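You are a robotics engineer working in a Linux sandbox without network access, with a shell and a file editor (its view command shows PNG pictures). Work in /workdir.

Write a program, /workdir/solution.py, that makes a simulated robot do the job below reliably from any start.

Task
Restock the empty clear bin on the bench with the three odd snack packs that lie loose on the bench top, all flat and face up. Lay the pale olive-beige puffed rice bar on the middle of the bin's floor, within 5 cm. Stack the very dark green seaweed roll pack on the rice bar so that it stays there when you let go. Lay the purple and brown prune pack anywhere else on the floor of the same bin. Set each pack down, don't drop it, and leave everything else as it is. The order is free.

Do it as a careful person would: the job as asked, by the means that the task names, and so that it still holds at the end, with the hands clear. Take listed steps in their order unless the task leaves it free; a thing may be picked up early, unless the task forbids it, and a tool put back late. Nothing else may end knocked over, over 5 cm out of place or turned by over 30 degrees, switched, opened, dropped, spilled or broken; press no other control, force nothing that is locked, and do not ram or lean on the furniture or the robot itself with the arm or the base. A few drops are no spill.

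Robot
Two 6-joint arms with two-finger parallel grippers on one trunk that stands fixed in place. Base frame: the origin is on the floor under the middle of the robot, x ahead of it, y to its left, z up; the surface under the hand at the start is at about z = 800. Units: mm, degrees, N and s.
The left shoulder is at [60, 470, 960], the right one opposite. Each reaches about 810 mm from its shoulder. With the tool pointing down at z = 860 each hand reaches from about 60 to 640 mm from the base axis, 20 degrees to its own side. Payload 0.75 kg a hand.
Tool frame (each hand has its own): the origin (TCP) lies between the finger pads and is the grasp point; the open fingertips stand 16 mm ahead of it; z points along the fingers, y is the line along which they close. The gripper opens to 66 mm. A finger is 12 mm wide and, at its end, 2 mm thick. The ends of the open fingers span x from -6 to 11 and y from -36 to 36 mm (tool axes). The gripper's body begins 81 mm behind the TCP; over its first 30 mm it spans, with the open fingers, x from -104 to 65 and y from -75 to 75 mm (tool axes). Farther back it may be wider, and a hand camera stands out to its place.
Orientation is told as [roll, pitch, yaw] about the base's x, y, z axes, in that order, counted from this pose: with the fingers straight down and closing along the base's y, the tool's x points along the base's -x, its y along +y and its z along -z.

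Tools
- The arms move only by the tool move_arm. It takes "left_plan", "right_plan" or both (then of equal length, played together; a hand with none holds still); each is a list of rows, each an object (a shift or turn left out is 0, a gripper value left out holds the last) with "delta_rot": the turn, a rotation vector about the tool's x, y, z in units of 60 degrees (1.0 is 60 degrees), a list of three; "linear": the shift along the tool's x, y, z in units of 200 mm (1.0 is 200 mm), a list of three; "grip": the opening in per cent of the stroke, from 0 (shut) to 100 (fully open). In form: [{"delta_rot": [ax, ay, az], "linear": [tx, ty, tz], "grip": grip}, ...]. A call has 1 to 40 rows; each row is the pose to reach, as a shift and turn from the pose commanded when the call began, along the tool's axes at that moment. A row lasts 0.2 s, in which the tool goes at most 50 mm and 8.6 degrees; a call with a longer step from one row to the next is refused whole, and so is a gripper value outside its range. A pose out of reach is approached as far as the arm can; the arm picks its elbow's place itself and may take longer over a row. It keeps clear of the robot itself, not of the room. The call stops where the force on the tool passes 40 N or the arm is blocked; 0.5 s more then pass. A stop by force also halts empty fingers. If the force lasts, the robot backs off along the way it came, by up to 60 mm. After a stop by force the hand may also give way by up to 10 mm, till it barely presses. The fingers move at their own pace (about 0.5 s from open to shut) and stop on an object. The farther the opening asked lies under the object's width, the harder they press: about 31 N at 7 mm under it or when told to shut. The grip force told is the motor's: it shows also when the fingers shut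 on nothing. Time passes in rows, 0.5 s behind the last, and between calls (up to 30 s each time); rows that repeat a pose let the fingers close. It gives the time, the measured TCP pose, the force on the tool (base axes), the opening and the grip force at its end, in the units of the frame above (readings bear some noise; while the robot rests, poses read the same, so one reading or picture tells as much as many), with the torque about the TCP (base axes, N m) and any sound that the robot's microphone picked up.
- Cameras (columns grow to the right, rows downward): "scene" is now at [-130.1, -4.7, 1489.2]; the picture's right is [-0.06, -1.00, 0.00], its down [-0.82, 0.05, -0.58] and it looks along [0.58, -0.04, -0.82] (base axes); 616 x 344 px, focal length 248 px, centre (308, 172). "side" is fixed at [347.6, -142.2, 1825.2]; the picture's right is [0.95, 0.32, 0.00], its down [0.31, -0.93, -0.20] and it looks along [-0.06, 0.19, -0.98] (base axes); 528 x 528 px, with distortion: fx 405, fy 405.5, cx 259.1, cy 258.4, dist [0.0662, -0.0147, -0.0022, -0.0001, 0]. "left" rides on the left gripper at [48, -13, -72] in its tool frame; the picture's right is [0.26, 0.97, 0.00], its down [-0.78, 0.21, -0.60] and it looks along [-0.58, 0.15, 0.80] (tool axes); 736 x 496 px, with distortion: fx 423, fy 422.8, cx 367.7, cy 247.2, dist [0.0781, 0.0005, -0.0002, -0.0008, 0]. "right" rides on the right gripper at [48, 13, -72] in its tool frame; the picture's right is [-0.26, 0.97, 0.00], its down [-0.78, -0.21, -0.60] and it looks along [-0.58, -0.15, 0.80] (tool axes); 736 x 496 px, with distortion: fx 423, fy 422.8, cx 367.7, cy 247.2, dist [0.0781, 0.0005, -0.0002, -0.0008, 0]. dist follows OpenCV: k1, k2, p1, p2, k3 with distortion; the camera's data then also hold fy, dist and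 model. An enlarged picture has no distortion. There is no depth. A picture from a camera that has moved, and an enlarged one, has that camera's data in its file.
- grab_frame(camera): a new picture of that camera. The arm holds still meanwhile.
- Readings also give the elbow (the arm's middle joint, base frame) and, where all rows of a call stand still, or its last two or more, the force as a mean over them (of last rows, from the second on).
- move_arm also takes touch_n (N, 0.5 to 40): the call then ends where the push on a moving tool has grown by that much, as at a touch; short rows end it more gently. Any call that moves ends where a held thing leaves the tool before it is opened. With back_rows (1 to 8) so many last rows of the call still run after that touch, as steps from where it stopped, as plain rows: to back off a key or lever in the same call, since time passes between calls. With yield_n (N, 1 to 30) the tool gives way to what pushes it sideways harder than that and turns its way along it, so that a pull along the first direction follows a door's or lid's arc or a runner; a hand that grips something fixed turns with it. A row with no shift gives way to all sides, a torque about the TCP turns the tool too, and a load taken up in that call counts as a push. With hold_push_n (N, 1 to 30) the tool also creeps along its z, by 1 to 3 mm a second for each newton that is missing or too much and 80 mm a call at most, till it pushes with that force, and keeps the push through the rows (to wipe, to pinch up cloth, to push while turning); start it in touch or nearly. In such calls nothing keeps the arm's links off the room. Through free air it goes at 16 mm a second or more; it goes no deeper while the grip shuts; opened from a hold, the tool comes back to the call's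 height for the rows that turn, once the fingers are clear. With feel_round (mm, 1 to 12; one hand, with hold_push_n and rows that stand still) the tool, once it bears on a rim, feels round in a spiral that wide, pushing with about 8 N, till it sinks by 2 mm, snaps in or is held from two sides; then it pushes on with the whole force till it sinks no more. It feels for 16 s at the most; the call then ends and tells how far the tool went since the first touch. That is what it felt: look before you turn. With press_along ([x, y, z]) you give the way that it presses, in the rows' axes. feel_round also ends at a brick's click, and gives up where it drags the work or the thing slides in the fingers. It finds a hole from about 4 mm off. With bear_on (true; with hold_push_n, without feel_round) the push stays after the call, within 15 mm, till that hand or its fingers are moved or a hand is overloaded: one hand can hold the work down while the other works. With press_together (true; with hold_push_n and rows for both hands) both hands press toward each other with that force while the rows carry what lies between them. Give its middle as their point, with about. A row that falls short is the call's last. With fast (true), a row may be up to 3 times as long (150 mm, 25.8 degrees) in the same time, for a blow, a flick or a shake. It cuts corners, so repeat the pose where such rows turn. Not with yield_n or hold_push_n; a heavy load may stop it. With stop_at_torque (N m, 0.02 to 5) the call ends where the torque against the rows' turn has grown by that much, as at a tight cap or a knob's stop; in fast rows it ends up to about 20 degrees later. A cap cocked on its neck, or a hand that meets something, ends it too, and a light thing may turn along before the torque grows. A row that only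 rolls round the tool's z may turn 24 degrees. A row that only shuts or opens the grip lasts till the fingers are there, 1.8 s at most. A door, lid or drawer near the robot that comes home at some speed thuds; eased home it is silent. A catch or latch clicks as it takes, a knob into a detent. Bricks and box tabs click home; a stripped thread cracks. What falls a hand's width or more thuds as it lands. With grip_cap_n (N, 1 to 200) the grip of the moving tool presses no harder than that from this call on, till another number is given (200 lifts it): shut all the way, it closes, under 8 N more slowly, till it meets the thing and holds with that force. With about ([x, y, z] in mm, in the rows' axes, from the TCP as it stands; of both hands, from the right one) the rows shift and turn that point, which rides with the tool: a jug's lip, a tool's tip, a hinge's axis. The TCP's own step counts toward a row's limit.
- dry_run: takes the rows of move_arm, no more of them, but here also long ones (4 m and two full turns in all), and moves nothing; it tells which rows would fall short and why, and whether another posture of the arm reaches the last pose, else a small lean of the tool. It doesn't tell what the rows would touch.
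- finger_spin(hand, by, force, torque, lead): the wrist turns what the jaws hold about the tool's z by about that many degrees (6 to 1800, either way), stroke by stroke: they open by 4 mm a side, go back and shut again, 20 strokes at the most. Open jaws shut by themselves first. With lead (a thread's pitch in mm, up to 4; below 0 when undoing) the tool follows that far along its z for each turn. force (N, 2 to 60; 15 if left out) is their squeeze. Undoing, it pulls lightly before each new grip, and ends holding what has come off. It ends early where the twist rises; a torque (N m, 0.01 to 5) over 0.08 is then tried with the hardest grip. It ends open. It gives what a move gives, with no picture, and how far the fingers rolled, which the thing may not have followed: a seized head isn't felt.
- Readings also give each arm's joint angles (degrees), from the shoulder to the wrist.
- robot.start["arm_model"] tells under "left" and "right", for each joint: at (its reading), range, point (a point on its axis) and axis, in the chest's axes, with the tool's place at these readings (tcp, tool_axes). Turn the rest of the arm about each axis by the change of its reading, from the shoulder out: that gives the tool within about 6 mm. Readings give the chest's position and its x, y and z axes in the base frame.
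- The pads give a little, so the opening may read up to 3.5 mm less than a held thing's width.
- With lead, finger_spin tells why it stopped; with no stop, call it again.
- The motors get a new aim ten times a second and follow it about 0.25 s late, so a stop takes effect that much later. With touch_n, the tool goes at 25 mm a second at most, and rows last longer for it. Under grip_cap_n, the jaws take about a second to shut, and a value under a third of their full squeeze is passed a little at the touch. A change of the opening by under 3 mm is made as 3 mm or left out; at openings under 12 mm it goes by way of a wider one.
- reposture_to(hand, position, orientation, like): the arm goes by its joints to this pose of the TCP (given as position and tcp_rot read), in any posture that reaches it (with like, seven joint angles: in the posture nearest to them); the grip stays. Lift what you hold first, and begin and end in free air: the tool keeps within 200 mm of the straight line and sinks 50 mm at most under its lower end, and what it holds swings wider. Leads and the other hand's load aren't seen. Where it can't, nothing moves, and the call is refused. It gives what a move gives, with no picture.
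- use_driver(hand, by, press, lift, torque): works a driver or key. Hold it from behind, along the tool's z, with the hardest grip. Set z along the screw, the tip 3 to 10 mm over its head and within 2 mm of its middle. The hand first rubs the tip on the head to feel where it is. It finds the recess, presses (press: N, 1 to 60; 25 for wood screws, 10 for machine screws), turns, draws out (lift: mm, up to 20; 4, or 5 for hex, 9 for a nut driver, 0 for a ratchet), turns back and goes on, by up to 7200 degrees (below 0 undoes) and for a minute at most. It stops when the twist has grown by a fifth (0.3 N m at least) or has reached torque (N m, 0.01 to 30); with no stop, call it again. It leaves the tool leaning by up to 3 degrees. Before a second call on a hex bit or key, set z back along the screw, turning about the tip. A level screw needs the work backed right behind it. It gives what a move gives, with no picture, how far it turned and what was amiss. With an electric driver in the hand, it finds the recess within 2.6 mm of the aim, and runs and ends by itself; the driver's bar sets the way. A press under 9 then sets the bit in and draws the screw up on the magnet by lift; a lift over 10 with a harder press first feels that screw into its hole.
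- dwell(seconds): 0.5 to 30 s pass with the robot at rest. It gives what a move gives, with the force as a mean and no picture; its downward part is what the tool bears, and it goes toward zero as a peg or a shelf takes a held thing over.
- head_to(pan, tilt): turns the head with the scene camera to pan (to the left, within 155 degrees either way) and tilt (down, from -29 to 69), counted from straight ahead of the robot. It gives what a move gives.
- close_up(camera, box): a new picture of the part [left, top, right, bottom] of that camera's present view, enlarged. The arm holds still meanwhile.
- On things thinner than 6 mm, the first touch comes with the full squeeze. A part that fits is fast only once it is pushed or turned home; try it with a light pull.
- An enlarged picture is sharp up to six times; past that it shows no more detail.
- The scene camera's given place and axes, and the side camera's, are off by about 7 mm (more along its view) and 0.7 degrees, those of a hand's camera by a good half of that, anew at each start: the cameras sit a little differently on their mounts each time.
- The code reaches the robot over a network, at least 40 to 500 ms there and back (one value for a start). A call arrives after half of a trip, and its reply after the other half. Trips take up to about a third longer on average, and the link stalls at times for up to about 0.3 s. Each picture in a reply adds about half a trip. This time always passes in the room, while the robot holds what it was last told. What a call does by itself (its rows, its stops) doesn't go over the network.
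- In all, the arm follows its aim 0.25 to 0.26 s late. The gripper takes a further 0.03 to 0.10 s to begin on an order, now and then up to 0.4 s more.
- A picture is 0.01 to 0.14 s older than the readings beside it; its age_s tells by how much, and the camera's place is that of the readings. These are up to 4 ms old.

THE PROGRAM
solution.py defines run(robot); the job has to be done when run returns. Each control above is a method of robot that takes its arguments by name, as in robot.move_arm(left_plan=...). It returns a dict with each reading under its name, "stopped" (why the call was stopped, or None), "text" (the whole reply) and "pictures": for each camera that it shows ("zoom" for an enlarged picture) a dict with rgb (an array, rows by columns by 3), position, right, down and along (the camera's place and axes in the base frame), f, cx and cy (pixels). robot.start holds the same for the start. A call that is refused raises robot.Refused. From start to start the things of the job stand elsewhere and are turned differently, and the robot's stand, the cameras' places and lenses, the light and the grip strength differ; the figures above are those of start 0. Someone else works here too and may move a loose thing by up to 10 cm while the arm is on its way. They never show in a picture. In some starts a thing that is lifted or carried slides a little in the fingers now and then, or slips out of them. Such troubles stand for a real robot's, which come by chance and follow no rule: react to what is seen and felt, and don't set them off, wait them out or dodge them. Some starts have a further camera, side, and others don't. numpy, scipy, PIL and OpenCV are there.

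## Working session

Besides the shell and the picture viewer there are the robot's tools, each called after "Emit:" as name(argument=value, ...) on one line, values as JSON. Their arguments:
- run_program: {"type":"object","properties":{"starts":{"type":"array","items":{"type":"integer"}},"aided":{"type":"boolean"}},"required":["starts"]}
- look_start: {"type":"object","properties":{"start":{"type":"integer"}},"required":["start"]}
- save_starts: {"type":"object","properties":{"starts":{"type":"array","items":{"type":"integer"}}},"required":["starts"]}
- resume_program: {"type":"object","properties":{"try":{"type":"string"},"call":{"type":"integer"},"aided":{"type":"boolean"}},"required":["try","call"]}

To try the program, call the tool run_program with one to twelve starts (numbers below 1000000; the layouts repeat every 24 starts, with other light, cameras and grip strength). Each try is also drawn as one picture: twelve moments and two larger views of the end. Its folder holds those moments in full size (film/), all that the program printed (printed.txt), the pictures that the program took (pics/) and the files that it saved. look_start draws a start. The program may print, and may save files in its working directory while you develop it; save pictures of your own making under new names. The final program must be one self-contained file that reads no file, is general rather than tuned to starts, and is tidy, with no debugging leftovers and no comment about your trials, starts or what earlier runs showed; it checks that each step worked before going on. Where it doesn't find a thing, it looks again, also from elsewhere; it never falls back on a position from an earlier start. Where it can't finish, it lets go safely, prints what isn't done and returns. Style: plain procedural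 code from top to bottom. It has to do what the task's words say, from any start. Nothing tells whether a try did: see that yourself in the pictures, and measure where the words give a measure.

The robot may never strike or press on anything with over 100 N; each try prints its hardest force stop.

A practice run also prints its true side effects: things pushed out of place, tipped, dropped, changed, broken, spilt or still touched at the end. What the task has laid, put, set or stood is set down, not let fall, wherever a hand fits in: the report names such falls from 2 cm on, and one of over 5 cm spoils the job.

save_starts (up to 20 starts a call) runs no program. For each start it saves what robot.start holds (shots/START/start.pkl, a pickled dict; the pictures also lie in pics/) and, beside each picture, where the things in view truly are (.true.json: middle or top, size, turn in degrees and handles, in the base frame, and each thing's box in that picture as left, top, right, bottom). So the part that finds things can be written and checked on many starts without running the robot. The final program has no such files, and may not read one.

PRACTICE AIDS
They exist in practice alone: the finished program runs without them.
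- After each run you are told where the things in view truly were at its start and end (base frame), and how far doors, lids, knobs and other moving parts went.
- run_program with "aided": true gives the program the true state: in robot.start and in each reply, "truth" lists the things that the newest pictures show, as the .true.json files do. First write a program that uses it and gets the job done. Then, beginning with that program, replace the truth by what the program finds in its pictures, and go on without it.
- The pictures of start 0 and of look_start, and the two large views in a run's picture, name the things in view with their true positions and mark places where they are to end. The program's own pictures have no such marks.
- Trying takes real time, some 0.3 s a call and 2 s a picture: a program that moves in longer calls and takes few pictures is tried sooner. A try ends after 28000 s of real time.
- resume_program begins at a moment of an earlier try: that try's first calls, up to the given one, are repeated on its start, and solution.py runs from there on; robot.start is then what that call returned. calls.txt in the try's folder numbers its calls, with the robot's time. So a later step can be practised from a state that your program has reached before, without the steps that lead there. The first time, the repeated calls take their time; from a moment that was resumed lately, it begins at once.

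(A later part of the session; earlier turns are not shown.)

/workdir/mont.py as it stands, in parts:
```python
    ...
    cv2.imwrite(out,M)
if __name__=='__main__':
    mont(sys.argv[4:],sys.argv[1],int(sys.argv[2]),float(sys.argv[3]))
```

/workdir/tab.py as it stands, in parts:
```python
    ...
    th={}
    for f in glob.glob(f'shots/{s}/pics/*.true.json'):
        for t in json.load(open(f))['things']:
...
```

```bash
cd /workdir; ls runs runs/*start6 runs/*start6/pics; cat runs/*start6/printed.txt
```

```text
runs:
003_start0
004_start6

runs/004_start6:
calls.txt
film
film.png
log.pkl
pics
printed.txt
solution.py

runs/004_start6/pics:
000_left.json
000_left.png
000_right.json
000_right.png
000_scene.json
000_scene.png
000_side.json
000_side.png
005_scene.json
005_scene.png
006_zoom.json
006_zoom.png
007_zoom.json
007_zoom.png
008_zoom.json
008_zoom.png
010_zoom.json
010_zoom.png
013_zoom.json
013_zoom.png
016_zoom.json
016_zoom.png
018_zoom.json
018_zoom.png
021_zoom.json
021_zoom.png
060_right.json
060_right.png
064_right.json
064_right.png
066_right.json
066_right.png
left [ 330.  450. 1080.] -> [ 3.2  0.6 -6.1] [-0.5  0.7 -0.1] [8.3, -1.2, 3.1] None
right [ 300. -450. 1120.] -> [ 3.3  0.8 -4.3] [ 0.1  0.4 -0.1] [8.1, 1.7, 0.9] None
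left [ 259.62827298  181.17429377 1046.0026256 ] -> [-3.3  6.2  4.7] [-0.1 -0.2 -0.1] [-10.6, 9.1, -4.0] None
left [ 259.62827298  181.17429377 1046.0026256 ] -> [-1.1  2.6  3.1] [-0.8 -0.3 -0.2] [-4.7, 4.6, -1.3] None
left [ 259.62827298  181.17429377 1046.0026256 ] -> [-0.8  1.8  2.9] [-0.2 -0.1  0.2] [-6.2, 4.3, -1.9] None
left [ 306.05742011  202.8246305  1030.31980824] -> [ 1.4 -2.  -4.8] [0.3 1.1 0. ] [11.6, -13.5, 3.6] None
left [ 300.  200. 1030.] -> [-0.2  1.6 -0.3] [-1.  -0.5 21.9] [-6.7, 8.6, -7.1] None
left [ 330.  450. 1080.] -> [ -30.5 -249.1  -50.1] [ -1.3   0.8 136.8] [-1.9, 2.5, -3.3] None
right [ 350. -250. 1000.] -> [-3.7 -3.2  3.1] [ 0.1 -0.1  0.1] [-10.4, -9.2, -3.3] None
right [ 350. -250.  950.] -> [-0.5  0.6  8.4] [ 0.6 -0.8  0.1] [2.4, -0.7, 6.2] None
right [ 350. -250.  920.] -> [1.4 1.8 7. ] [ 0.6 -0.8  0. ] [1.0, 0.8, 6.4] None
right [ 350. -250.  900.] -> [2.6 1.5 8.9] [ 0.6 -0.8  0.1] [0.9, 2.2, 6.3] None
right [ 353. -250.  900.] -> [0.2 0.6 5.7] [ 0.4 -0.5  0.1] [-5.2, -1.9, 4.4] None
right [ 356. -250.  900.] -> [-2.1 -1.1  3.4] [ 0.1 -0.3  0.1] [-10.5, -6.5, 1.3] None
right [ 359. -250.  900.] -> [-1.5 -0.1  3. ] [ 0.2 -0.4  0.2] [-11.1, -6.8, -1.1] None
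right [ 356. -250.  900.] -> [1.7 0.  3. ] [ 0.2 -0.4  0.2] [-0.7, -0.8, 1.4] None
right [ 353. -250.  900.] -> [1.8 0.  1. ] [ 0.1 -0.2  0.2] [6.9, 3.5, 3.3] None
right [ 350. -250.  900.] -> [ 1.6 -0.5 -1.1] [-0.2  0.2  0.1] [9.6, 5.8, 1.9] None
right [ 347. -250.  900.] -> [ 0.8 -0.4 -4.1] [-0.4  0.5  0.1] [11.5, 7.3, -0.5] None
right [ 344. -250.  900.] -> [ 0.3 -0.2 -6.5] [-0.6  0.7  0.1] [13.0, 9.9, -2.6] None
right [ 344. -247.  900.] -> [-1.2 -1.4 -6.8] [-0.6  0.7  0.2] [9.3, 6.0, -1.9] None
right [ 344. -244.  900.] -> [-2.1 -2.4 -6.2] [-0.6  0.6  0.2] [-2.7, -2.4, -7.8] None
right [ 344. -241.  900.] -> [-1.5 -2.1 -3.9] [-0.3  0.3  0.1] [-4.1, -5.9, -4.7] None
right [ 344. -244.  900.] -> [-1.4  1.1 -3.7] [-0.3  0.3  0.1] [-1.3, -0.3, -4.4] None
right [ 344. -247.  900.] -> [ 0.1  2.2 -3.7] [-0.3  0.3  0.1] [5.4, 6.3, -2.3] None
right [ 344. -250.  900.] -> [ 0.9  2.8 -4.1] [-0.4  0.4  0.1] [10.0, 8.5, -2.4] None
right [ 344. -253.  900.] -> [ 0.5  3.  -5.6] [-0.6  0.6  0.1] [10.6, 10.3, -1.8] None
right [ 344. -253.  905.] -> [-0.4  2.1 -8.4] [-0.6  0.7  0.1] [6.1, 6.4, -6.5] None
right [ 344. -253.  910.] -> [ -1.3   0.2 -10.3] [-0.8  1.   0.1] [-0.1, 1.4, -9.8] None
right [ 344. -253.  915.] -> [ -1.7   0.2 -10. ] [-0.9  1.1  0.1] [-0.4, -0.2, -10.2] None
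right [ 344. -253.  920.] -> [-1.9 -0.2 -9.8] [-0.9  1.1  0.1] [-0.9, 0.2, -11.0] None
right [ 344. -253.  915.] -> [ 0.3  0.2 -4.3] [-0.5  0.6  0.1] [7.6, 6.7, -0.9] None
right [ 344. -253.  910.] -> [ 1.4  0.8 -0.7] [-0.2  0.2  0.1] [7.3, 7.7, 1.5] None
right [ 344. -253.  905.] -> [2.9 1.8 3.3] [ 0.2 -0.4  0.1] [4.8, 3.4, 4.6] None
right [ 344. -253.  900.] -> [2.5 1.6 5.4] [ 0.4 -0.6  0. ] [2.6, 2.6, 6.0] None
right [ 344. -253.  890.] -> [1.7 0.6 6.9] [ 0.5 -0.8  0. ] [1.8, 1.0, 6.6] None
dwell [345.5, -252.4, 895.2] [-0.2, -1.5, 5.5]
dwell [345.2, -252.5, 894.7] [-0.8, -0.7, 4.8]
dwell [344.9, -252.5, 894.2] [-1.0, -1.7, 3.8]
right [ 330. -250. 1000.] -> [ -2.   -1.2 -11. ] [-0.8  1.   0.1] [1.6, 0.2, -8.4] None
right [ 330. -200. 1000.] -> [ 0.6  0.4 -5. ] [-0.9  0.4 -0.2] [3.3, 3.7, 0.3] None
right [ 330. -250.  930.] -> [-1.3  0.8  3.6] [-0.  -0.9 -0.1] [-14.8, -8.1, -0.7] None
```

```bash
cd /workdir; cat > geo.py <<'E'
import numpy as np, cv2, pickle
from scipy.spatial.transform import Rotation as Rot
R0=np.diag([-1.,1,-1])
def rot(rpy): return Rot.from_euler('xyz',rpy,degrees=True).as_matrix()@R0
def proj(c,P):
    d=np.asarray(P,float)-c['position']
    x=d@c['right']/(d@c['along']); y=d@c['down']/(d@c['along'])
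    if 'dist' in c:
        k=c['dist']; r2=x*x+y*y; g=1+k[0]*r2+k[1]*r2*r2
        x,y=x*g+2*k[2]*x*y+k[3]*(r2+2*x*x), y*g+k[2]*(r2+2*y*y)+2*k[3]*x*y
    return np.stack([c['cx']+c['f']*x,c['cy']+c.get('fy',c['f'])*y],-1)
def bgr(c,k=1): 
    im=c['rgb'][...,::-1].copy()
    return im if k==1 else cv2.resize(im,None,fx=k,fy=k,interpolation=cv2.INTER_CUBIC)
def line(im,c,P,k=1,col=(0,0,255)):
    u=proj(c,P)*k
    cv2.polylines(im,[np.int32((u-0.5)*16)],False,col,1,cv2.LINE_AA,4)
def grid(ims,cols):
    h=max(i.shape[0] for i in ims);w=max(i.shape[1] for i in ims)
    rows=(len(ims)+cols-1)//cols
    M=np.zeros((rows*h,cols*w,3),np.uint8)
    for k,i in enumerate(ims):
        if i.ndim==2: i=np.dstack([i]*3)
        M[k//cols*h:k//cols*h+i.shape[0],k%cols*w:k%cols*w+i.shape[1]]=i
    return M
E
cat > t1.py <<'E'
from geo import *
log,pics,st=pickle.load(open('runs/004_start6/log.pkl','rb'))
ims=[]
for tag,z in pics:
    if tag!='grip': continue
    c=z['pictures']['zoom']; k=3
    print([a for a in z])
    i=len(ims)
    s=log[2+i][3]; p=np.array(s['left_position']); R=rot(s['left_tcp_rot'])
    im=bgr(c,k)
    im=np.uint8(255*(im/255.)**0.6)
    if i==0:
        for y in range(-75,76,25): line(im,c,p+np.array([[0,y,16],[0,y,-200]])@R.T,k,(0,0,255) if y==0 else (0,200,0))
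        for zz in (16,0,-25,-50,-75,-100,-125,-150,-175,-200): line(im,c,p+np.array([[0,-75,zz],[0,75,zz]])@R.T,k,(0,0,255) if zz in(0,-100) else (0,200,0))
    else:
        for y in range(-100,76,25): line(im,c,p+np.array([[y,0,16],[y,0,-200]])@R.T,k,(0,0,255) if y==0 else (0,200,0))
        for zz in (16,0,-25,-50,-75,-100,-125,-150,-175,-200): line(im,c,p+np.array([[-100,0,zz],[75,0,zz]])@R.T,k,(0,0,255) if zz in(0,-100) else (0,200,0))
    ims.append(im[:,450:1400])
cv2.imwrite('my/a.png',grid(ims[:4],2))
E
python3 t1.py
```

```text
['stopped', 'text', '2.20 times; it has an f, cx and cy of its own', 'truth', 'pictures']
['stopped', 'text', '2.20 times; it has an f, cx and cy of its own', 'truth', 'pictures']
['stopped', 'text', '2.20 times; it has an f, cx and cy of its own', 'truth', 'pictures']
['stopped', 'text', '2.20 times; it has an f, cx and cy of its own', 'truth', 'pictures']
['stopped', 'text', '2.20 times; it has an f, cx and cy of its own', 'truth', 'pictures']
```

View /workdir/my/a.png

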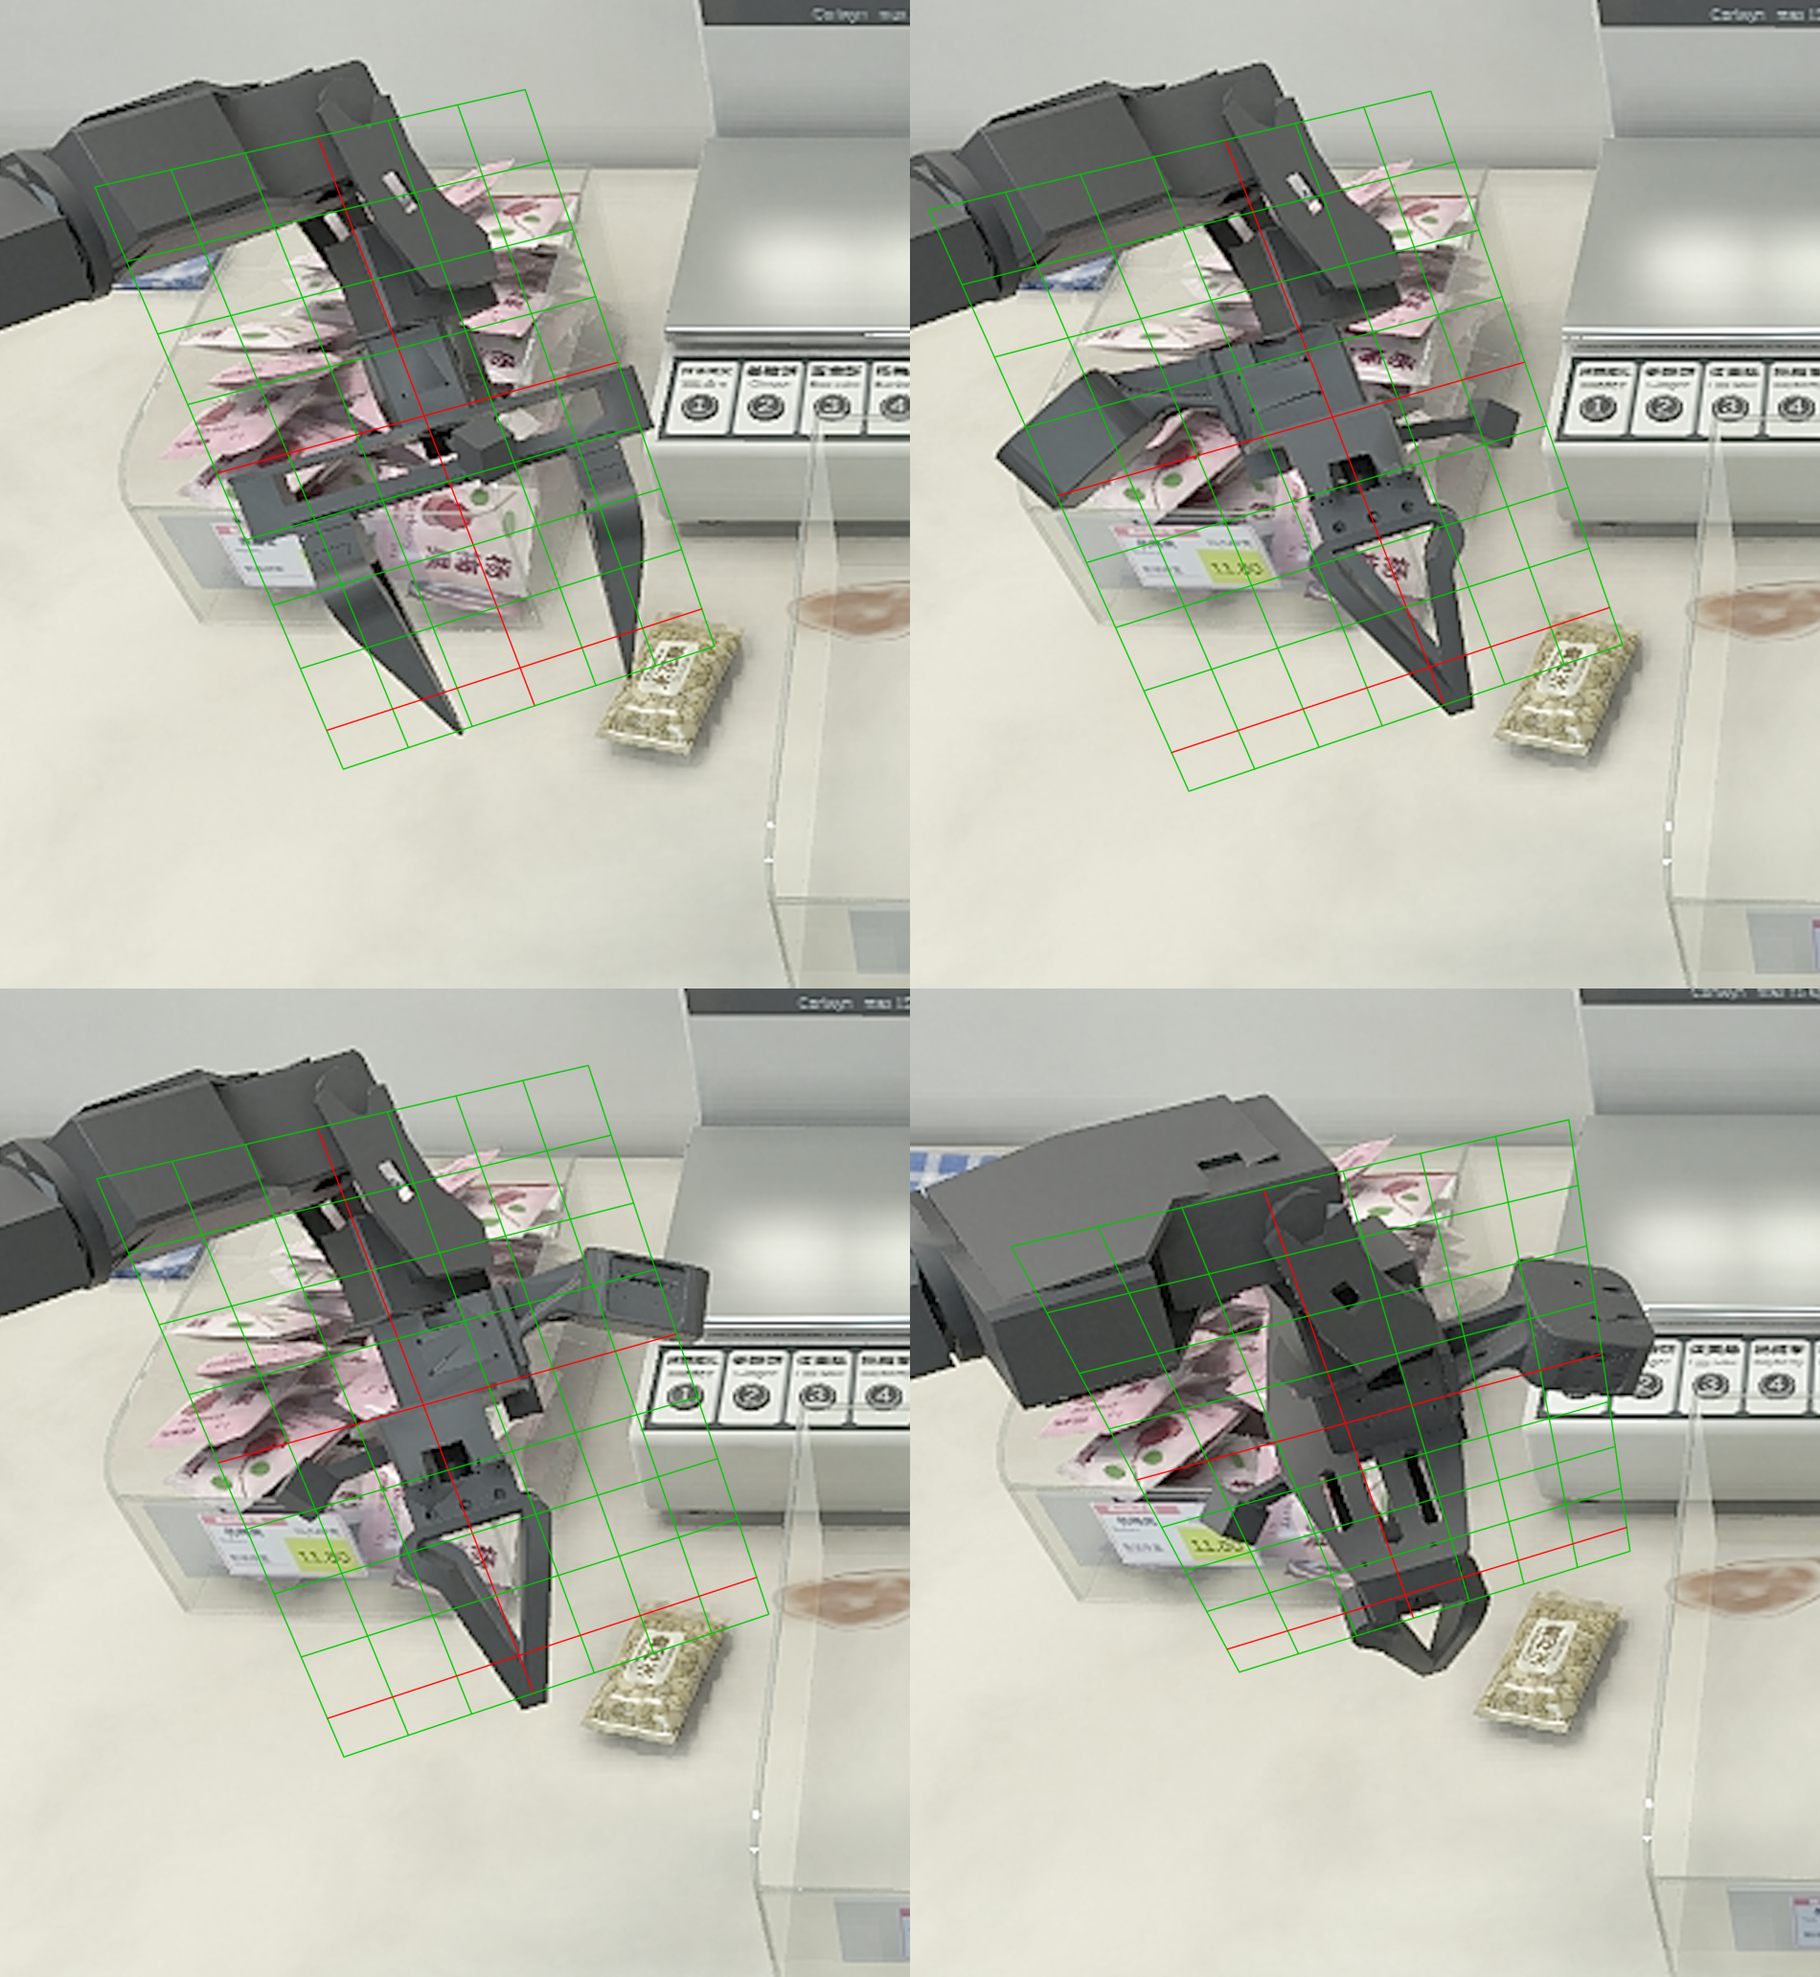

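```bash
cd /workdir; cat > t1.py <<'E'
from geo import *
log,pics,st=pickle.load(open('runs/004_start6/log.pkl','rb'))
ims=[]
for tag,z in pics:
    if tag!='bin': continue
    c=z['pictures']['zoom']; k=2
    im=bgr(c,k)
    g=im.astype(float); m=np.median(g)
    im=np.uint8(np.clip((g-m)*2.5+150,0,255))
    ims.append(im[:,150:1080])
for tag,z in pics:
    if tag=='hand': ims.append(bgr(z['pictures']['right'],1.25))
cv2.imwrite('my/a.png',grid(ims,2))
E
python3 t1.py
```

```text
(no output)
```

View /workdir/my/a.png

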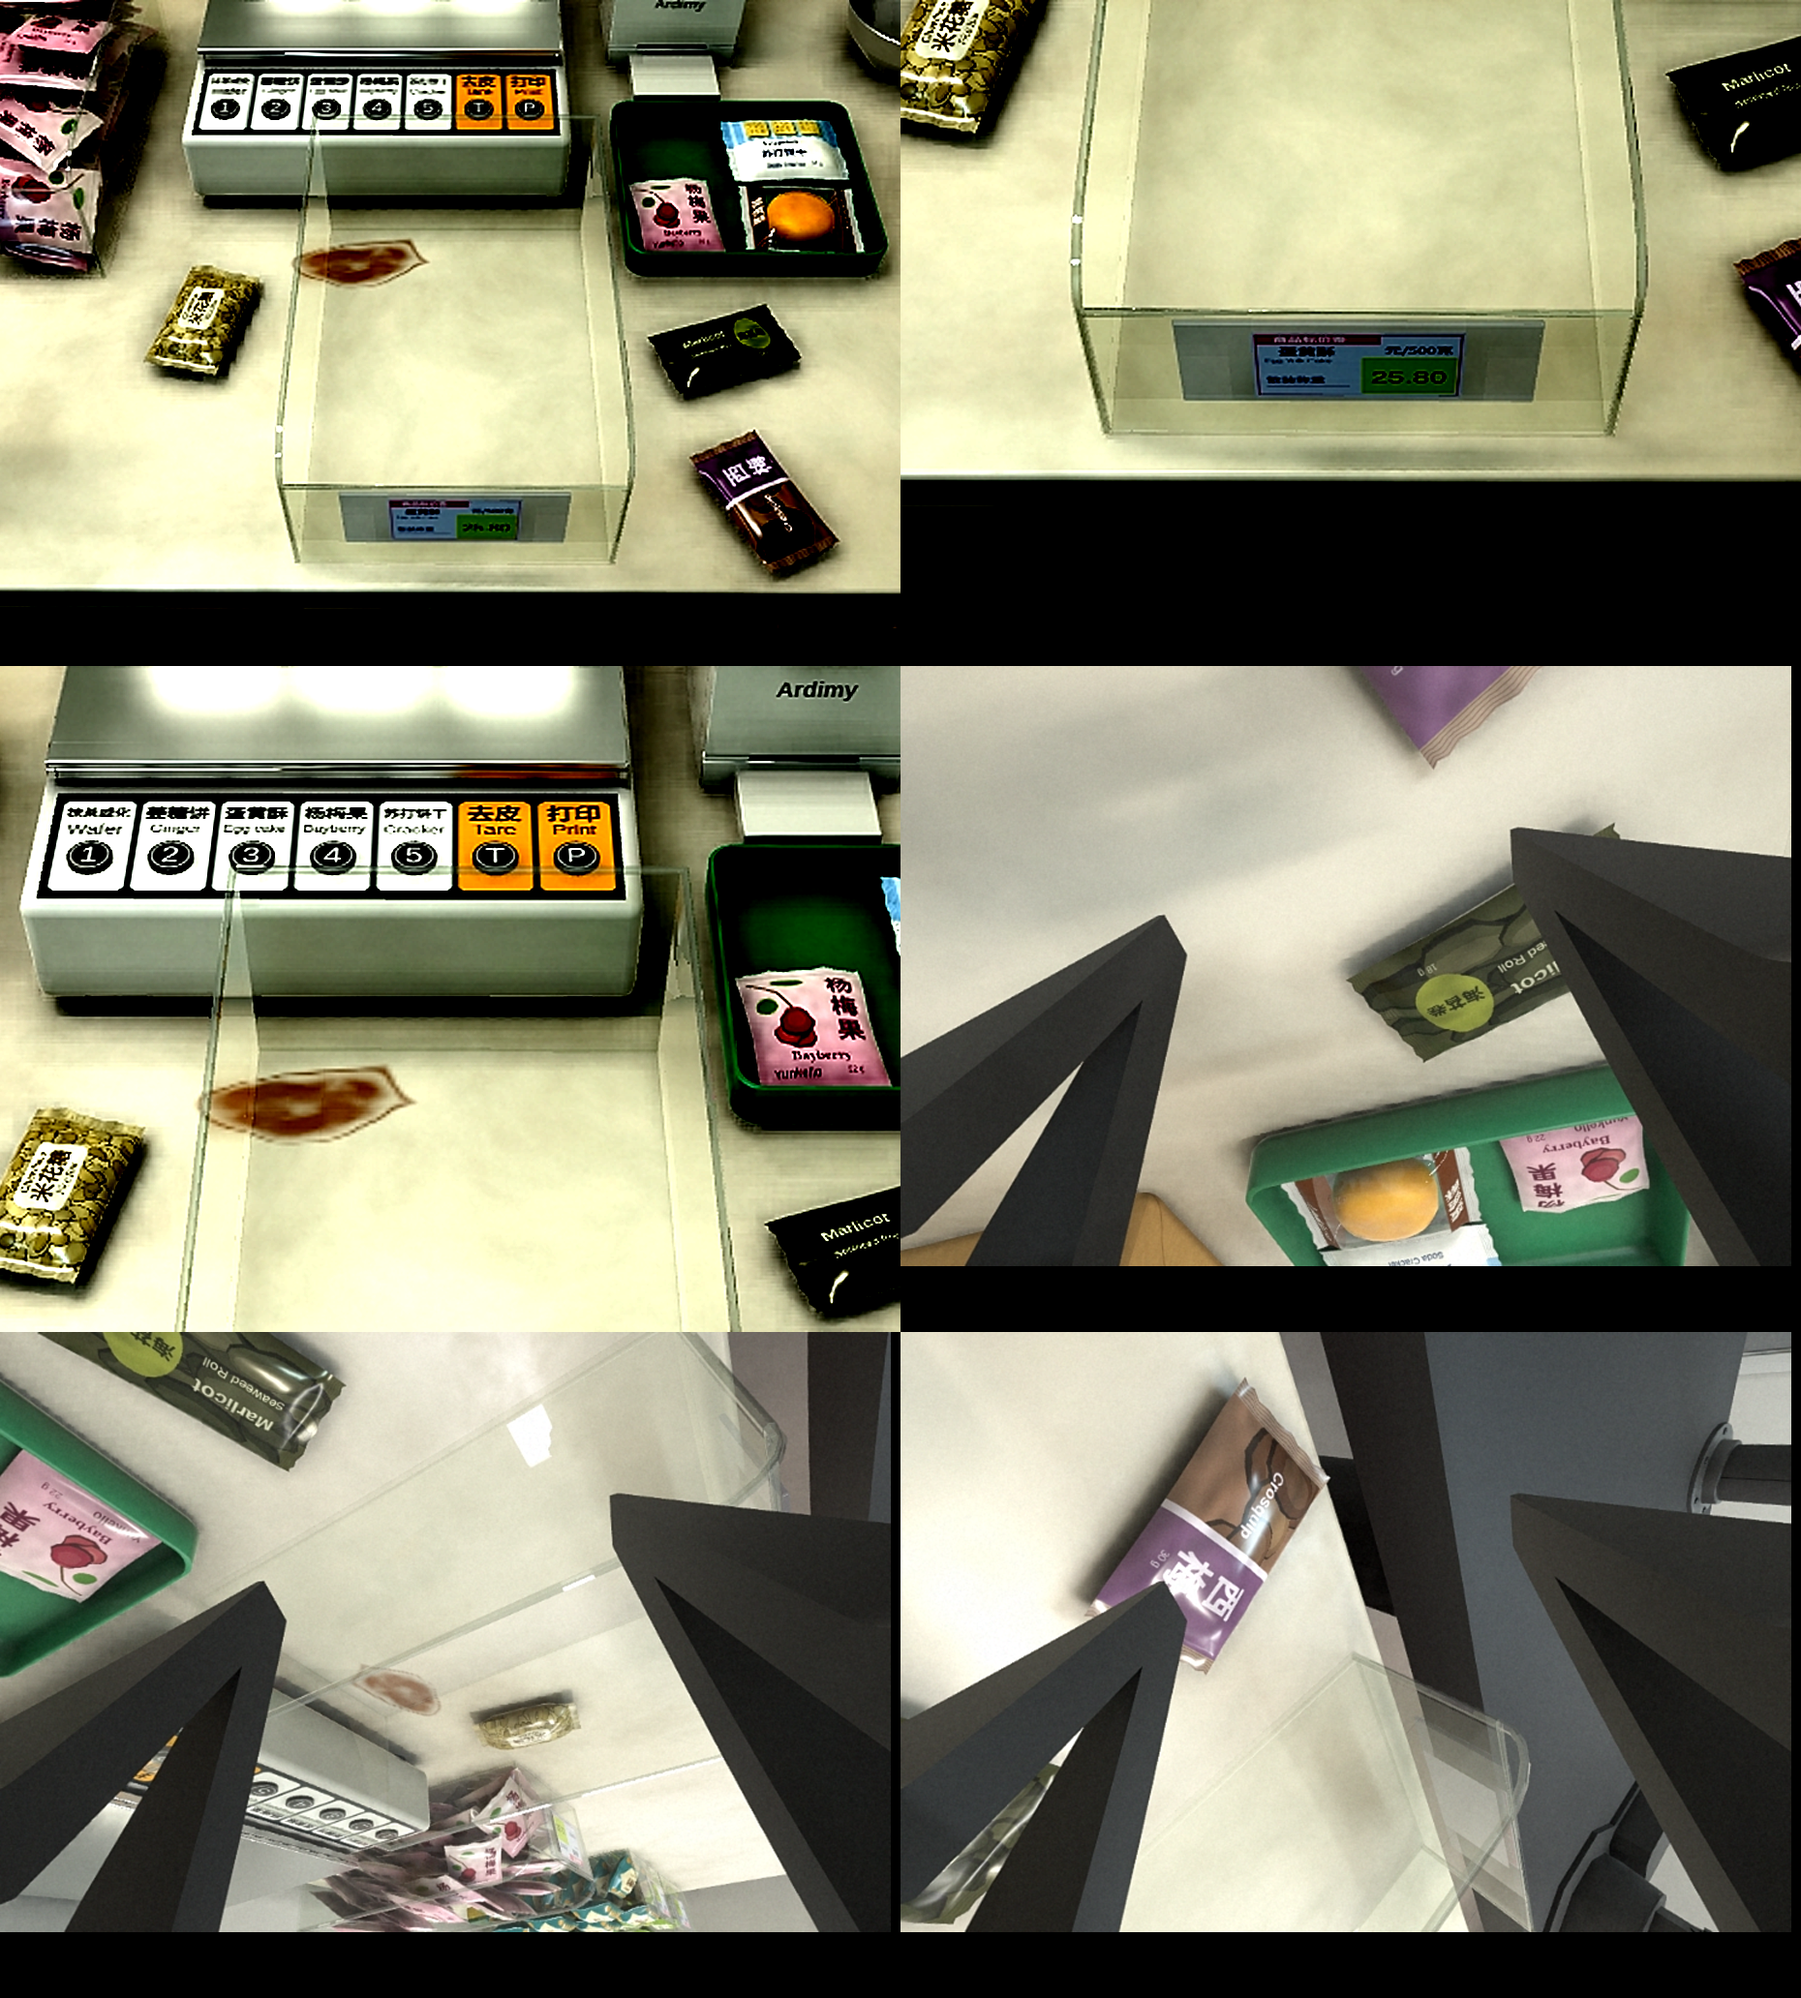

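```bash
cd /workdir; cat > t1.py <<'E'
from geo import *
from scipy.optimize import least_squares
log,pics,st=pickle.load(open('runs/004_start6/log.pkl','rb'))
cs=[z['pictures']['zoom'] for t,z in pics if t=='bin']
# clicked corners (display coords -> zoom px)
s=1860/1820
def px(x,y,col,row): return np.array([(x*s-930*col+150)/2,(y*s-688*row)/2])
obs=[(1,px(1116,437,1,0),lambda h:[-160,110,0]),(1,px(1633,437,1,0),lambda h:[-160,-110,0]),
     (1,px(1092,317,1,0),lambda h:[-160,110,h]),(1,px(1657,317,1,0),lambda h:[-160,-110,h]),
     (2,px(232,877,0,1),lambda h:[160,110,125]),(2,px(695,877,0,1),lambda h:[160,-110,125]),
     (2,px(262,1061,0,1),lambda h:[156,106,4]),(2,px(664,1061,0,1),lambda h:[156,-106,4])]
def res(p):
    R=Rot.from_euler('z',p[3],degrees=True).as_matrix()
    return np.concatenate([proj(cs[i],R@np.array(f(p[4]))+p[:3])-u for i,u,f in obs])
r=least_squares(res,[400,0,800,0,80]);print(r.x,r.fun.round(1))
p=r.x
R=Rot.from_euler('z',p[3],degrees=True).as_matrix()
# side profile from clicked points on the right wall's top edge
for x,y in[(1657,317),(1663,285),(1663,250),(1657,200),(1645,100),(1633,5)]:
    c=cs[1];u=px(x,y,1,0)
    d=c['along']+c['right']*(u[0]-c['cx'])/c['f']+c['down']*(u[1]-c['cy'])/c['f']
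    o=R.T@(c['position']-p[:3]);d=R.T@d
    print((o+d*(-110-o[1])/d[1]).round())
for x,y in[(1185,325),(1560,325),(1197,404),(1548,404)]:
    c=cs[1];u=px(x,y,1,0)
    d=c['along']+c['right']*(u[0]-c['cx'])/c['f']+c['down']*(u[1]-c['cy'])/c['f']
    o=R.T@(c['position']-p[:3]);d=R.T@d
    print('label',(o+d*(-162-o[0])/d[0]).round())
c=pics[-1][1]['pictures']['right']
cv2.imwrite('my/a.png',np.hstack([cv2.resize(np.uint8(np.clip((bgr(c)[230:,330:]-150.)*2+130,0,255)),None,fx=2.5,fy=2.5),cv2.resize(np.uint8(np.clip((bgr(pics[-2][1]['pictures']['right'])[:266,430:]-170.)*3+130,0,255)),None,fx=2.5,fy=2.5)]))
E
python3 t1.py
```

```text
[ 4.07103513e+02 -3.52895596e+00  7.96901186e+02 -3.19999408e-02
  9.47601245e+01] [ 0.6 -0.9 -1.  -0.5 -0.9  0.1  1.5  0.5  0.2 -0.9 -0.2 -0.7 -0.   1.3
 -0.4  1.5]
[-156. -110.   89.]
[-154. -110.  108.]
[-143. -110.  116.]
[-119. -110.  115.]
[ -68. -110.  114.]
[ -14. -110.  112.]
label [-162.   73.   92.]
label [-162.  -71.   93.]
label [-162.   73.   31.]
label [-162.  -72.   31.]
```

View /workdir/my/a.png

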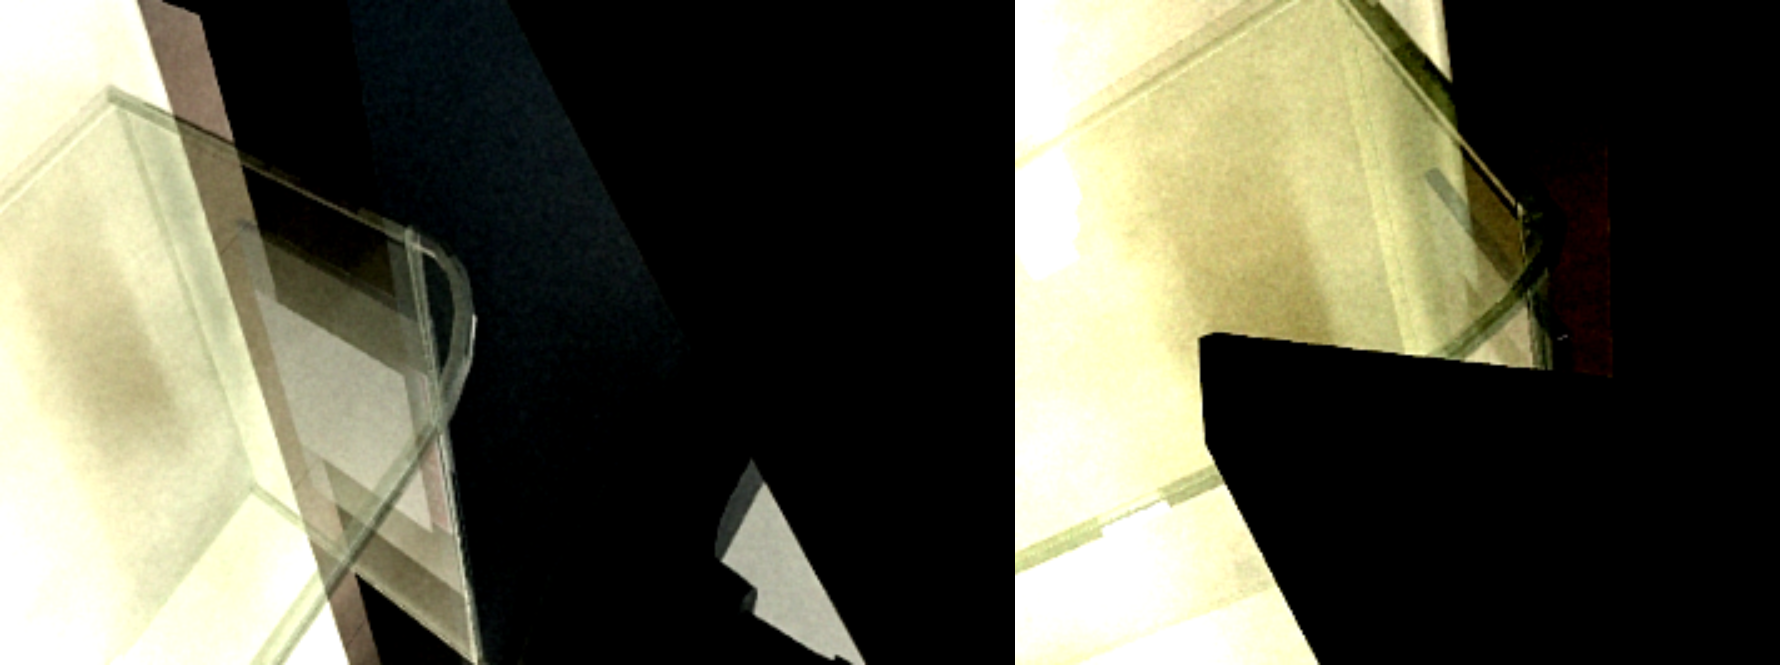

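```bash
cd /workdir; cat > feas.py <<'E'
import json,glob,itertools
from geo import *
def truth(s):
    th={}
    for f in glob.glob(f'shots/{s}/pics/*.true.json'):
        for t in json.load(open(f))['things']:
            if t['name']=='egg yolk cake bin' and 'top' in t: th['bin']=(t['top'][0],t['top'][1],t['yaw']+90)
            for k in('rice','seaweed','prune'):
                if k in t['name']: th[k]=(t['centre'][0],t['centre'][1],t['yaw'])
    return th
def edges(P,step=8):
    out=[]
    for a,b in P:
        a=np.array(a,float);b=np.array(b,float);n=int(np.linalg.norm(a-b)/step)+2
        out.append(np.linspace(a,b,n))
    return np.vstack(out)
def box(x,y,z):
    C=list(itertools.product(x,y,z)); return [(a,b) for a,b in itertools.combinations(C,2) if sum(u!=v for u,v in zip(a,b))==1]
def hand(side):
    E=[]
    for s in(1,-1):
        E+=[((-6,36*s,16),(-22,55*s,-45)),((11,36*s,16),(22,55*s,-45)),((-22,55*s,-45),(-20,56*s,-72)),((22,55*s,-45),(20,56*s,-72))]
    E+=box((-22,20),(-75,75),(-72,-98))+box((-35,25),(-25,25),(-72,-135))+box((45,65),(-13*side-10,-13*side+10),(-66,-92))+box((-104,-60),(-22,22),(-92,-145))+box((-35,35),(-35,35),(-135,-230))
    return edges(E,12)
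SH={1:np.array([60,470,960.]),-1:np.array([60,-470,960.])}
def Rz(a): return Rot.from_euler('z',a,degrees=True).as_matrix()
def tool(yaw,lean,roll=0): return Rz(yaw)@Rot.from_euler('xy',[roll,-lean],degrees=True).as_matrix()@R0
def clear(P,b,inside):
    q=(P-[b[0],b[1],800])@Rz(b[2])
    if inside: d=np.minimum(156-abs(q[...,0]),106-abs(q[...,1]))
    else:
        a=abs(q[...,0])-162;c=abs(q[...,1])-110
        d=np.where((a>0)&(c>0),np.hypot(a,c),np.maximum(a,c))
    dz=(q[...,2]-np.where(q[...,0]<-150,97,125))*2
    return np.where((d>0)&(dz>0),np.hypot(d,dz),np.maximum(d,dz)).min(-1)
if __name__=='__main__':
  for s in range(24):
    t=truth(s);b=t['bin'];txt=f'{s:2d} '
    for name,side in(('rice',1),('seaweed',-1),('prune',-1)):
        H=hand(side);x,y,a=t[name]
        res=[]
        for lean in(0,15,30):
            best=max((clear(H@tool(a+f,lean).T+[x,y,821],b,False),f) for f in(0,180))
            res.append(int(best[0]))
        r10=max(clear(H@tool(a+f,l,r).T+[x,y,825],b,False) for f in(0,180) for r in(-10,10) for l in (0,15,30))
        txt+=f'{name} {res} roll10 {int(r10)} | '
    print(txt)
  for s in range(24):
    t=truth(s);b=t['bin'];txt=f'{s:2d} '
    for side,z in((1,825),(-1,853)):
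        H=hand(side)
        for off in(0,20):
            res=[]
            for lean in(0,10,20,30,40):
                best=(-99,0)
                for yaw in range(-180,180,10):
                    R=tool(yaw,lean)
                    for dx,dy in([(0,0)] if off==0 else [(0,0)]+[(off*np.cos(k*np.pi/4),off*np.sin(k*np.pi/4)) for k in range(8)]):
                        p=np.array([b[0]+dx,b[1]+dy,z])
                        if np.linalg.norm(p-200*R[:,2]-SH[side])>592: continue
                        best=max(best,(int(clear(H@R.T+p,b,True)),yaw))
                res.append('%3d@%4d'%best if best[0]>-99 else '   -    ')
            txt+=' '.join(res)+' | '
        print(txt); txt='   '
E
python3 feas.py
```

```text
 0 rice [34, 33, 78] roll10 79 | seaweed [169, 157, 196] roll10 198 | prune [116, 126, 161] roll10 164 | 
 1 rice [118, 110, 150] roll10 157 | seaweed [52, 47, 90] roll10 99 | prune [136, 126, 166] roll10 173 | 
 2 rice [26, 25, 67] roll10 70 | seaweed [104, 89, 129] roll10 140 | prune [44, 62, 79] roll10 80 | 
 3 rice [69, 65, 100] roll10 102 | seaweed [155, 147, 184] roll10 194 | prune [117, 108, 148] roll10 150 | 
 4 rice [34, 26, 59] roll10 61 | seaweed [162, 160, 189] roll10 195 | prune [140, 125, 159] roll10 169 | 
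 5 rice [139, 131, 166] roll10 178 | seaweed [112, 102, 142] roll10 143 | prune [46, 56, 68] roll10 82 | 
 6 rice [10, 14, 18] roll10 33 | seaweed [29, 29, 73] roll10 76 | prune [29, 36, 45] roll10 64 | 
 7 rice [45, 55, 69] roll10 80 | seaweed [62, 57, 98] roll10 105 | prune [176, 177, 177] roll10 191 | 
 8 rice [-14, -10, -5] roll10 9 | seaweed [5, 18, 46] roll10 48 | prune [128, 128, 129] roll10 143 | 
 9 rice [69, 61, 105] roll10 103 | seaweed [166, 158, 193] roll10 205 | prune [7, 20, 33] roll10 40 | 
10 rice [51, 56, 63] roll10 77 | seaweed [43, 39, 84] roll10 86 | prune [190, 172, 208] roll10 218 | 
11 rice [114, 106, 146] roll10 153 | seaweed [80, 75, 113] roll10 118 | prune [121, 121, 122] roll10 136 | 
12 rice [49, 44, 89] roll10 98 | seaweed [36, 45, 60] roll10 70 | prune [130, 133, 137] roll10 152 | 
13 rice [-7, -3, 0] roll10 15 | seaweed [89, 82, 122] roll10 134 | prune [82, 78, 110] roll10 114 | 
14 rice [84, 69, 108] roll10 112 | seaweed [108, 94, 134] roll10 144 | prune [149, 140, 172] roll10 180 | 
15 rice [5, 18, 54] roll10 56 | seaweed [62, 57, 98] roll10 104 | prune [143, 150, 157] roll10 173 | 
16 rice [148, 146, 175] roll10 181 | seaweed [123, 126, 130] roll10 144 | prune [19, 24, 67] roll10 66 | 
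17 rice [19, 19, 45] roll10 46 | seaweed [133, 124, 163] roll10 169 | prune [108, 113, 119] roll10 134 | 
18 rice [41, 40, 70] roll10 73 | seaweed [16, 27, 39] roll10 51 | prune [13, 22, 63] roll10 62 | 
19 rice [43, 54, 65] roll10 79 | seaweed [110, 112, 114] roll10 128 | prune [256, 246, 283] roll10 281 | 
20 rice [107, 98, 139] roll10 147 | seaweed [79, 79, 106] roll10 112 | prune [-16, -10, -2] roll10 12 | 
21 rice [141, 151, 161] roll10 176 | seaweed [95, 85, 127] roll10 126 | prune [153, 143, 182] roll10 184 | 
22 rice [31, 31, 75] roll10 79 | seaweed [116, 119, 123] roll10 137 | prune [124, 129, 152] roll10 158 | 
23 rice [61, 55, 98] roll10 109 | seaweed [61, 69, 85] roll10 95 | prune [232, 223, 257] roll10 268 | 
 0  30@  60  29@  30  28@  30  27@  30  24@  30 |  30@  60  31@ 170  41@ -40  27@  40  26@  30 | 
      -        -      28@  30  27@  30  27@  30 |    -      36@  70  43@  90  32@  90  27@  30 | 
 1    -      29@ -50  31@   0  31@   0  25@   0 |    -      29@ -50  43@ -60  31@   0  31@   0 | 
    40@ 130  39@  60  31@   0  31@   0  31@   0 |  40@ 130  52@  70  46@  60  31@  60  31@   0 | 
 2  31@   0  31@   0  31@   0  31@   0  25@   0 |  31@   0  31@   0  43@ -60  31@   0  31@   0 | 
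      -        -      27@  60  21@  10  31@   0 |    -        -      41@  60  31@  60  31@   0 | 
 3  30@ 150  30@ 130  30@   0  29@   0  25@   0 |  30@ 150  30@ 130  43@ 120  30@   0  29@   0 | 
      -      39@  60  30@   0  29@   0  29@   0 |    -      48@  70  46@  60  31@  70  29@   0 | 
 4  30@ 150  30@   0  30@   0  29@   0  25@   0 |  30@ 150  30@ 130  43@ -60  30@   0  29@   0 | 
    41@ 130  39@  60  30@   0  29@   0  29@   0 |  41@ 130  50@  70  46@  60  31@  70  29@   0 | 
 5    -      27@ -50  28@   0  27@   0  24@   0 |    -      29@ -50  41@ -60  28@   0  28@   0 | 
    41@  50  37@  60  28@   0  27@   0  27@   0 |  41@  50  51@  70  44@  60  33@  60  28@   0 | 
 6  31@   0  31@   0  31@   0  31@   0  25@   0 |  31@   0  31@   0  43@ -60  31@   0  31@   0 | 
    40@ 130  39@  60  31@   0  31@   0  31@   0 |  40@ 130  52@  70  46@  60  31@  60  31@   0 | 
 7  30@ 160  29@ 140  28@  10  27@  10  24@  10 |  30@ 160  30@ 150  44@ 130  27@  40  28@  10 | 
      -        -        -      11@  70  22@  20 |    -        -        -      17@  80  25@  30 | 
 8  31@   0  31@   0  31@   0  31@   0  25@   0 |  31@   0  31@   0  43@ -60  31@   0  31@   0 | 
    40@ 130  39@  60  31@   0  31@   0  31@   0 |  40@ 130  52@  70  46@  60  31@  60  31@   0 | 
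 9  31@   0  31@   0  31@   0  31@   0  25@   0 |  31@   0  31@   0  43@ -60  31@   0  31@   0 | 
    40@ 130  39@  60  31@   0  31@   0  31@   0 |  40@ 130  52@  70  46@  60  31@  60  31@   0 | 
10  31@   0  31@   0  31@   0  30@   0  25@   0 |  31@   0  31@   0  43@ 120  31@   0  30@   0 | 
      -        -      27@  60  21@  10  30@   0 |    -        -      41@  60  31@  60  30@   0 | 
11    -      29@ -50  31@   0  31@   0  25@   0 |    -      29@ -50  43@ -60  31@   0  31@   0 | 
    40@ 130  39@  60  31@   0  31@   0  31@   0 |  40@ 130  52@  70  46@  60  31@  60  31@   0 | 
12  31@   0  31@   0  31@   0  31@   0  25@   0 |  31@   0  31@   0  43@ -60  31@   0  31@   0 | 
    40@ 130  39@  60  31@   0  31@   0  31@   0 |  40@ 130  52@  70  46@  60  31@  60  31@   0 | 
13  29@ 170  28@ 170  26@   0  25@   0  23@   0 |  30@ 140  29@ 120  43@ 110  27@   0  26@   0 | 
      -        -      24@  50  17@  10  24@   0 |    -        -      36@  60  34@  60  26@  10 | 
14    -        -      24@ -60  28@   0  24@   0 |    -      30@ -50  44@ -60  29@   0  29@   0 | 
    40@ 130  38@  60  29@   0  28@   0  28@   0 |  41@ 130  49@  80  45@  60  32@  70  29@   0 | 
15  31@   0  31@   0  31@   0  31@   0  25@   0 |  31@   0  31@   0  43@ -60  31@   0  31@   0 | 
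    40@ 130  39@  60  31@   0  31@   0  31@   0 |  40@ 130  52@  70  46@  60  31@  60  31@   0 | 
16  31@   0  31@   0  31@   0  31@   0  25@   0 |  31@   0  31@   0  43@ -60  31@   0  31@   0 | 
    40@ 130  39@  60  31@   0  31@   0  31@   0 |  40@ 130  52@  70  46@  60  31@  60  31@   0 | 
17  31@   0  31@   0  31@   0  31@   0  25@   0 |  31@   0  31@   0  43@ -60  31@   0  31@   0 | 
      -        -      27@  60  21@  10  31@   0 |    -        -      41@  60  31@  60  31@   0 | 
18  31@   0  31@   0  31@   0  31@   0  25@   0 |  31@   0  31@   0  43@ -60  31@   0  31@   0 | 
      -        -      27@  60  31@   0  31@   0 |    -      39@  60  46@  60  31@  60  31@   0 | 
19  30@ 160  30@ 160  30@ -20  29@ -20  25@ -20 |  30@ 160  31@ 120  42@ 100  29@ -20  26@   0 | 
      -      39@  40  27@  40  29@ -20  29@ -20 |  40@ -90  51@  50  45@  40  30@  50  29@ -20 | 
20    -        -      23@ -60  20@ -10  25@   0 |    -        -      37@ -60  31@   0  31@   0 | 
    40@ 130  39@  60  31@   0  31@   0  31@   0 |  40@ 130  52@  70  46@  60  31@  60  31@   0 | 
21    -      29@ -50  31@   0  31@   0  25@   0 |    -      29@ -50  43@ -60  31@   0  31@   0 | 
    40@ 130  39@  60  31@   0  31@   0  31@   0 |  40@ 130  52@  70  46@  60  31@  60  31@   0 | 
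22  31@   0  31@   0  31@   0  31@   0  25@   0 |  31@   0  31@   0  43@ -60  31@   0  31@   0 | 
    40@ 130  39@  60  31@   0  31@   0  31@   0 |  40@ 130  52@  70  46@  60  31@  60  31@   0 | 
23  30@  30  29@   0  28@   0  27@   0  24@   0 |  31@  30  29@ 130  41@ 120  28@   0  28@   0 | 
      -        -        -      14@  60   6@  20 |    -        -      10@  60  26@  60  20@  30 | 
```

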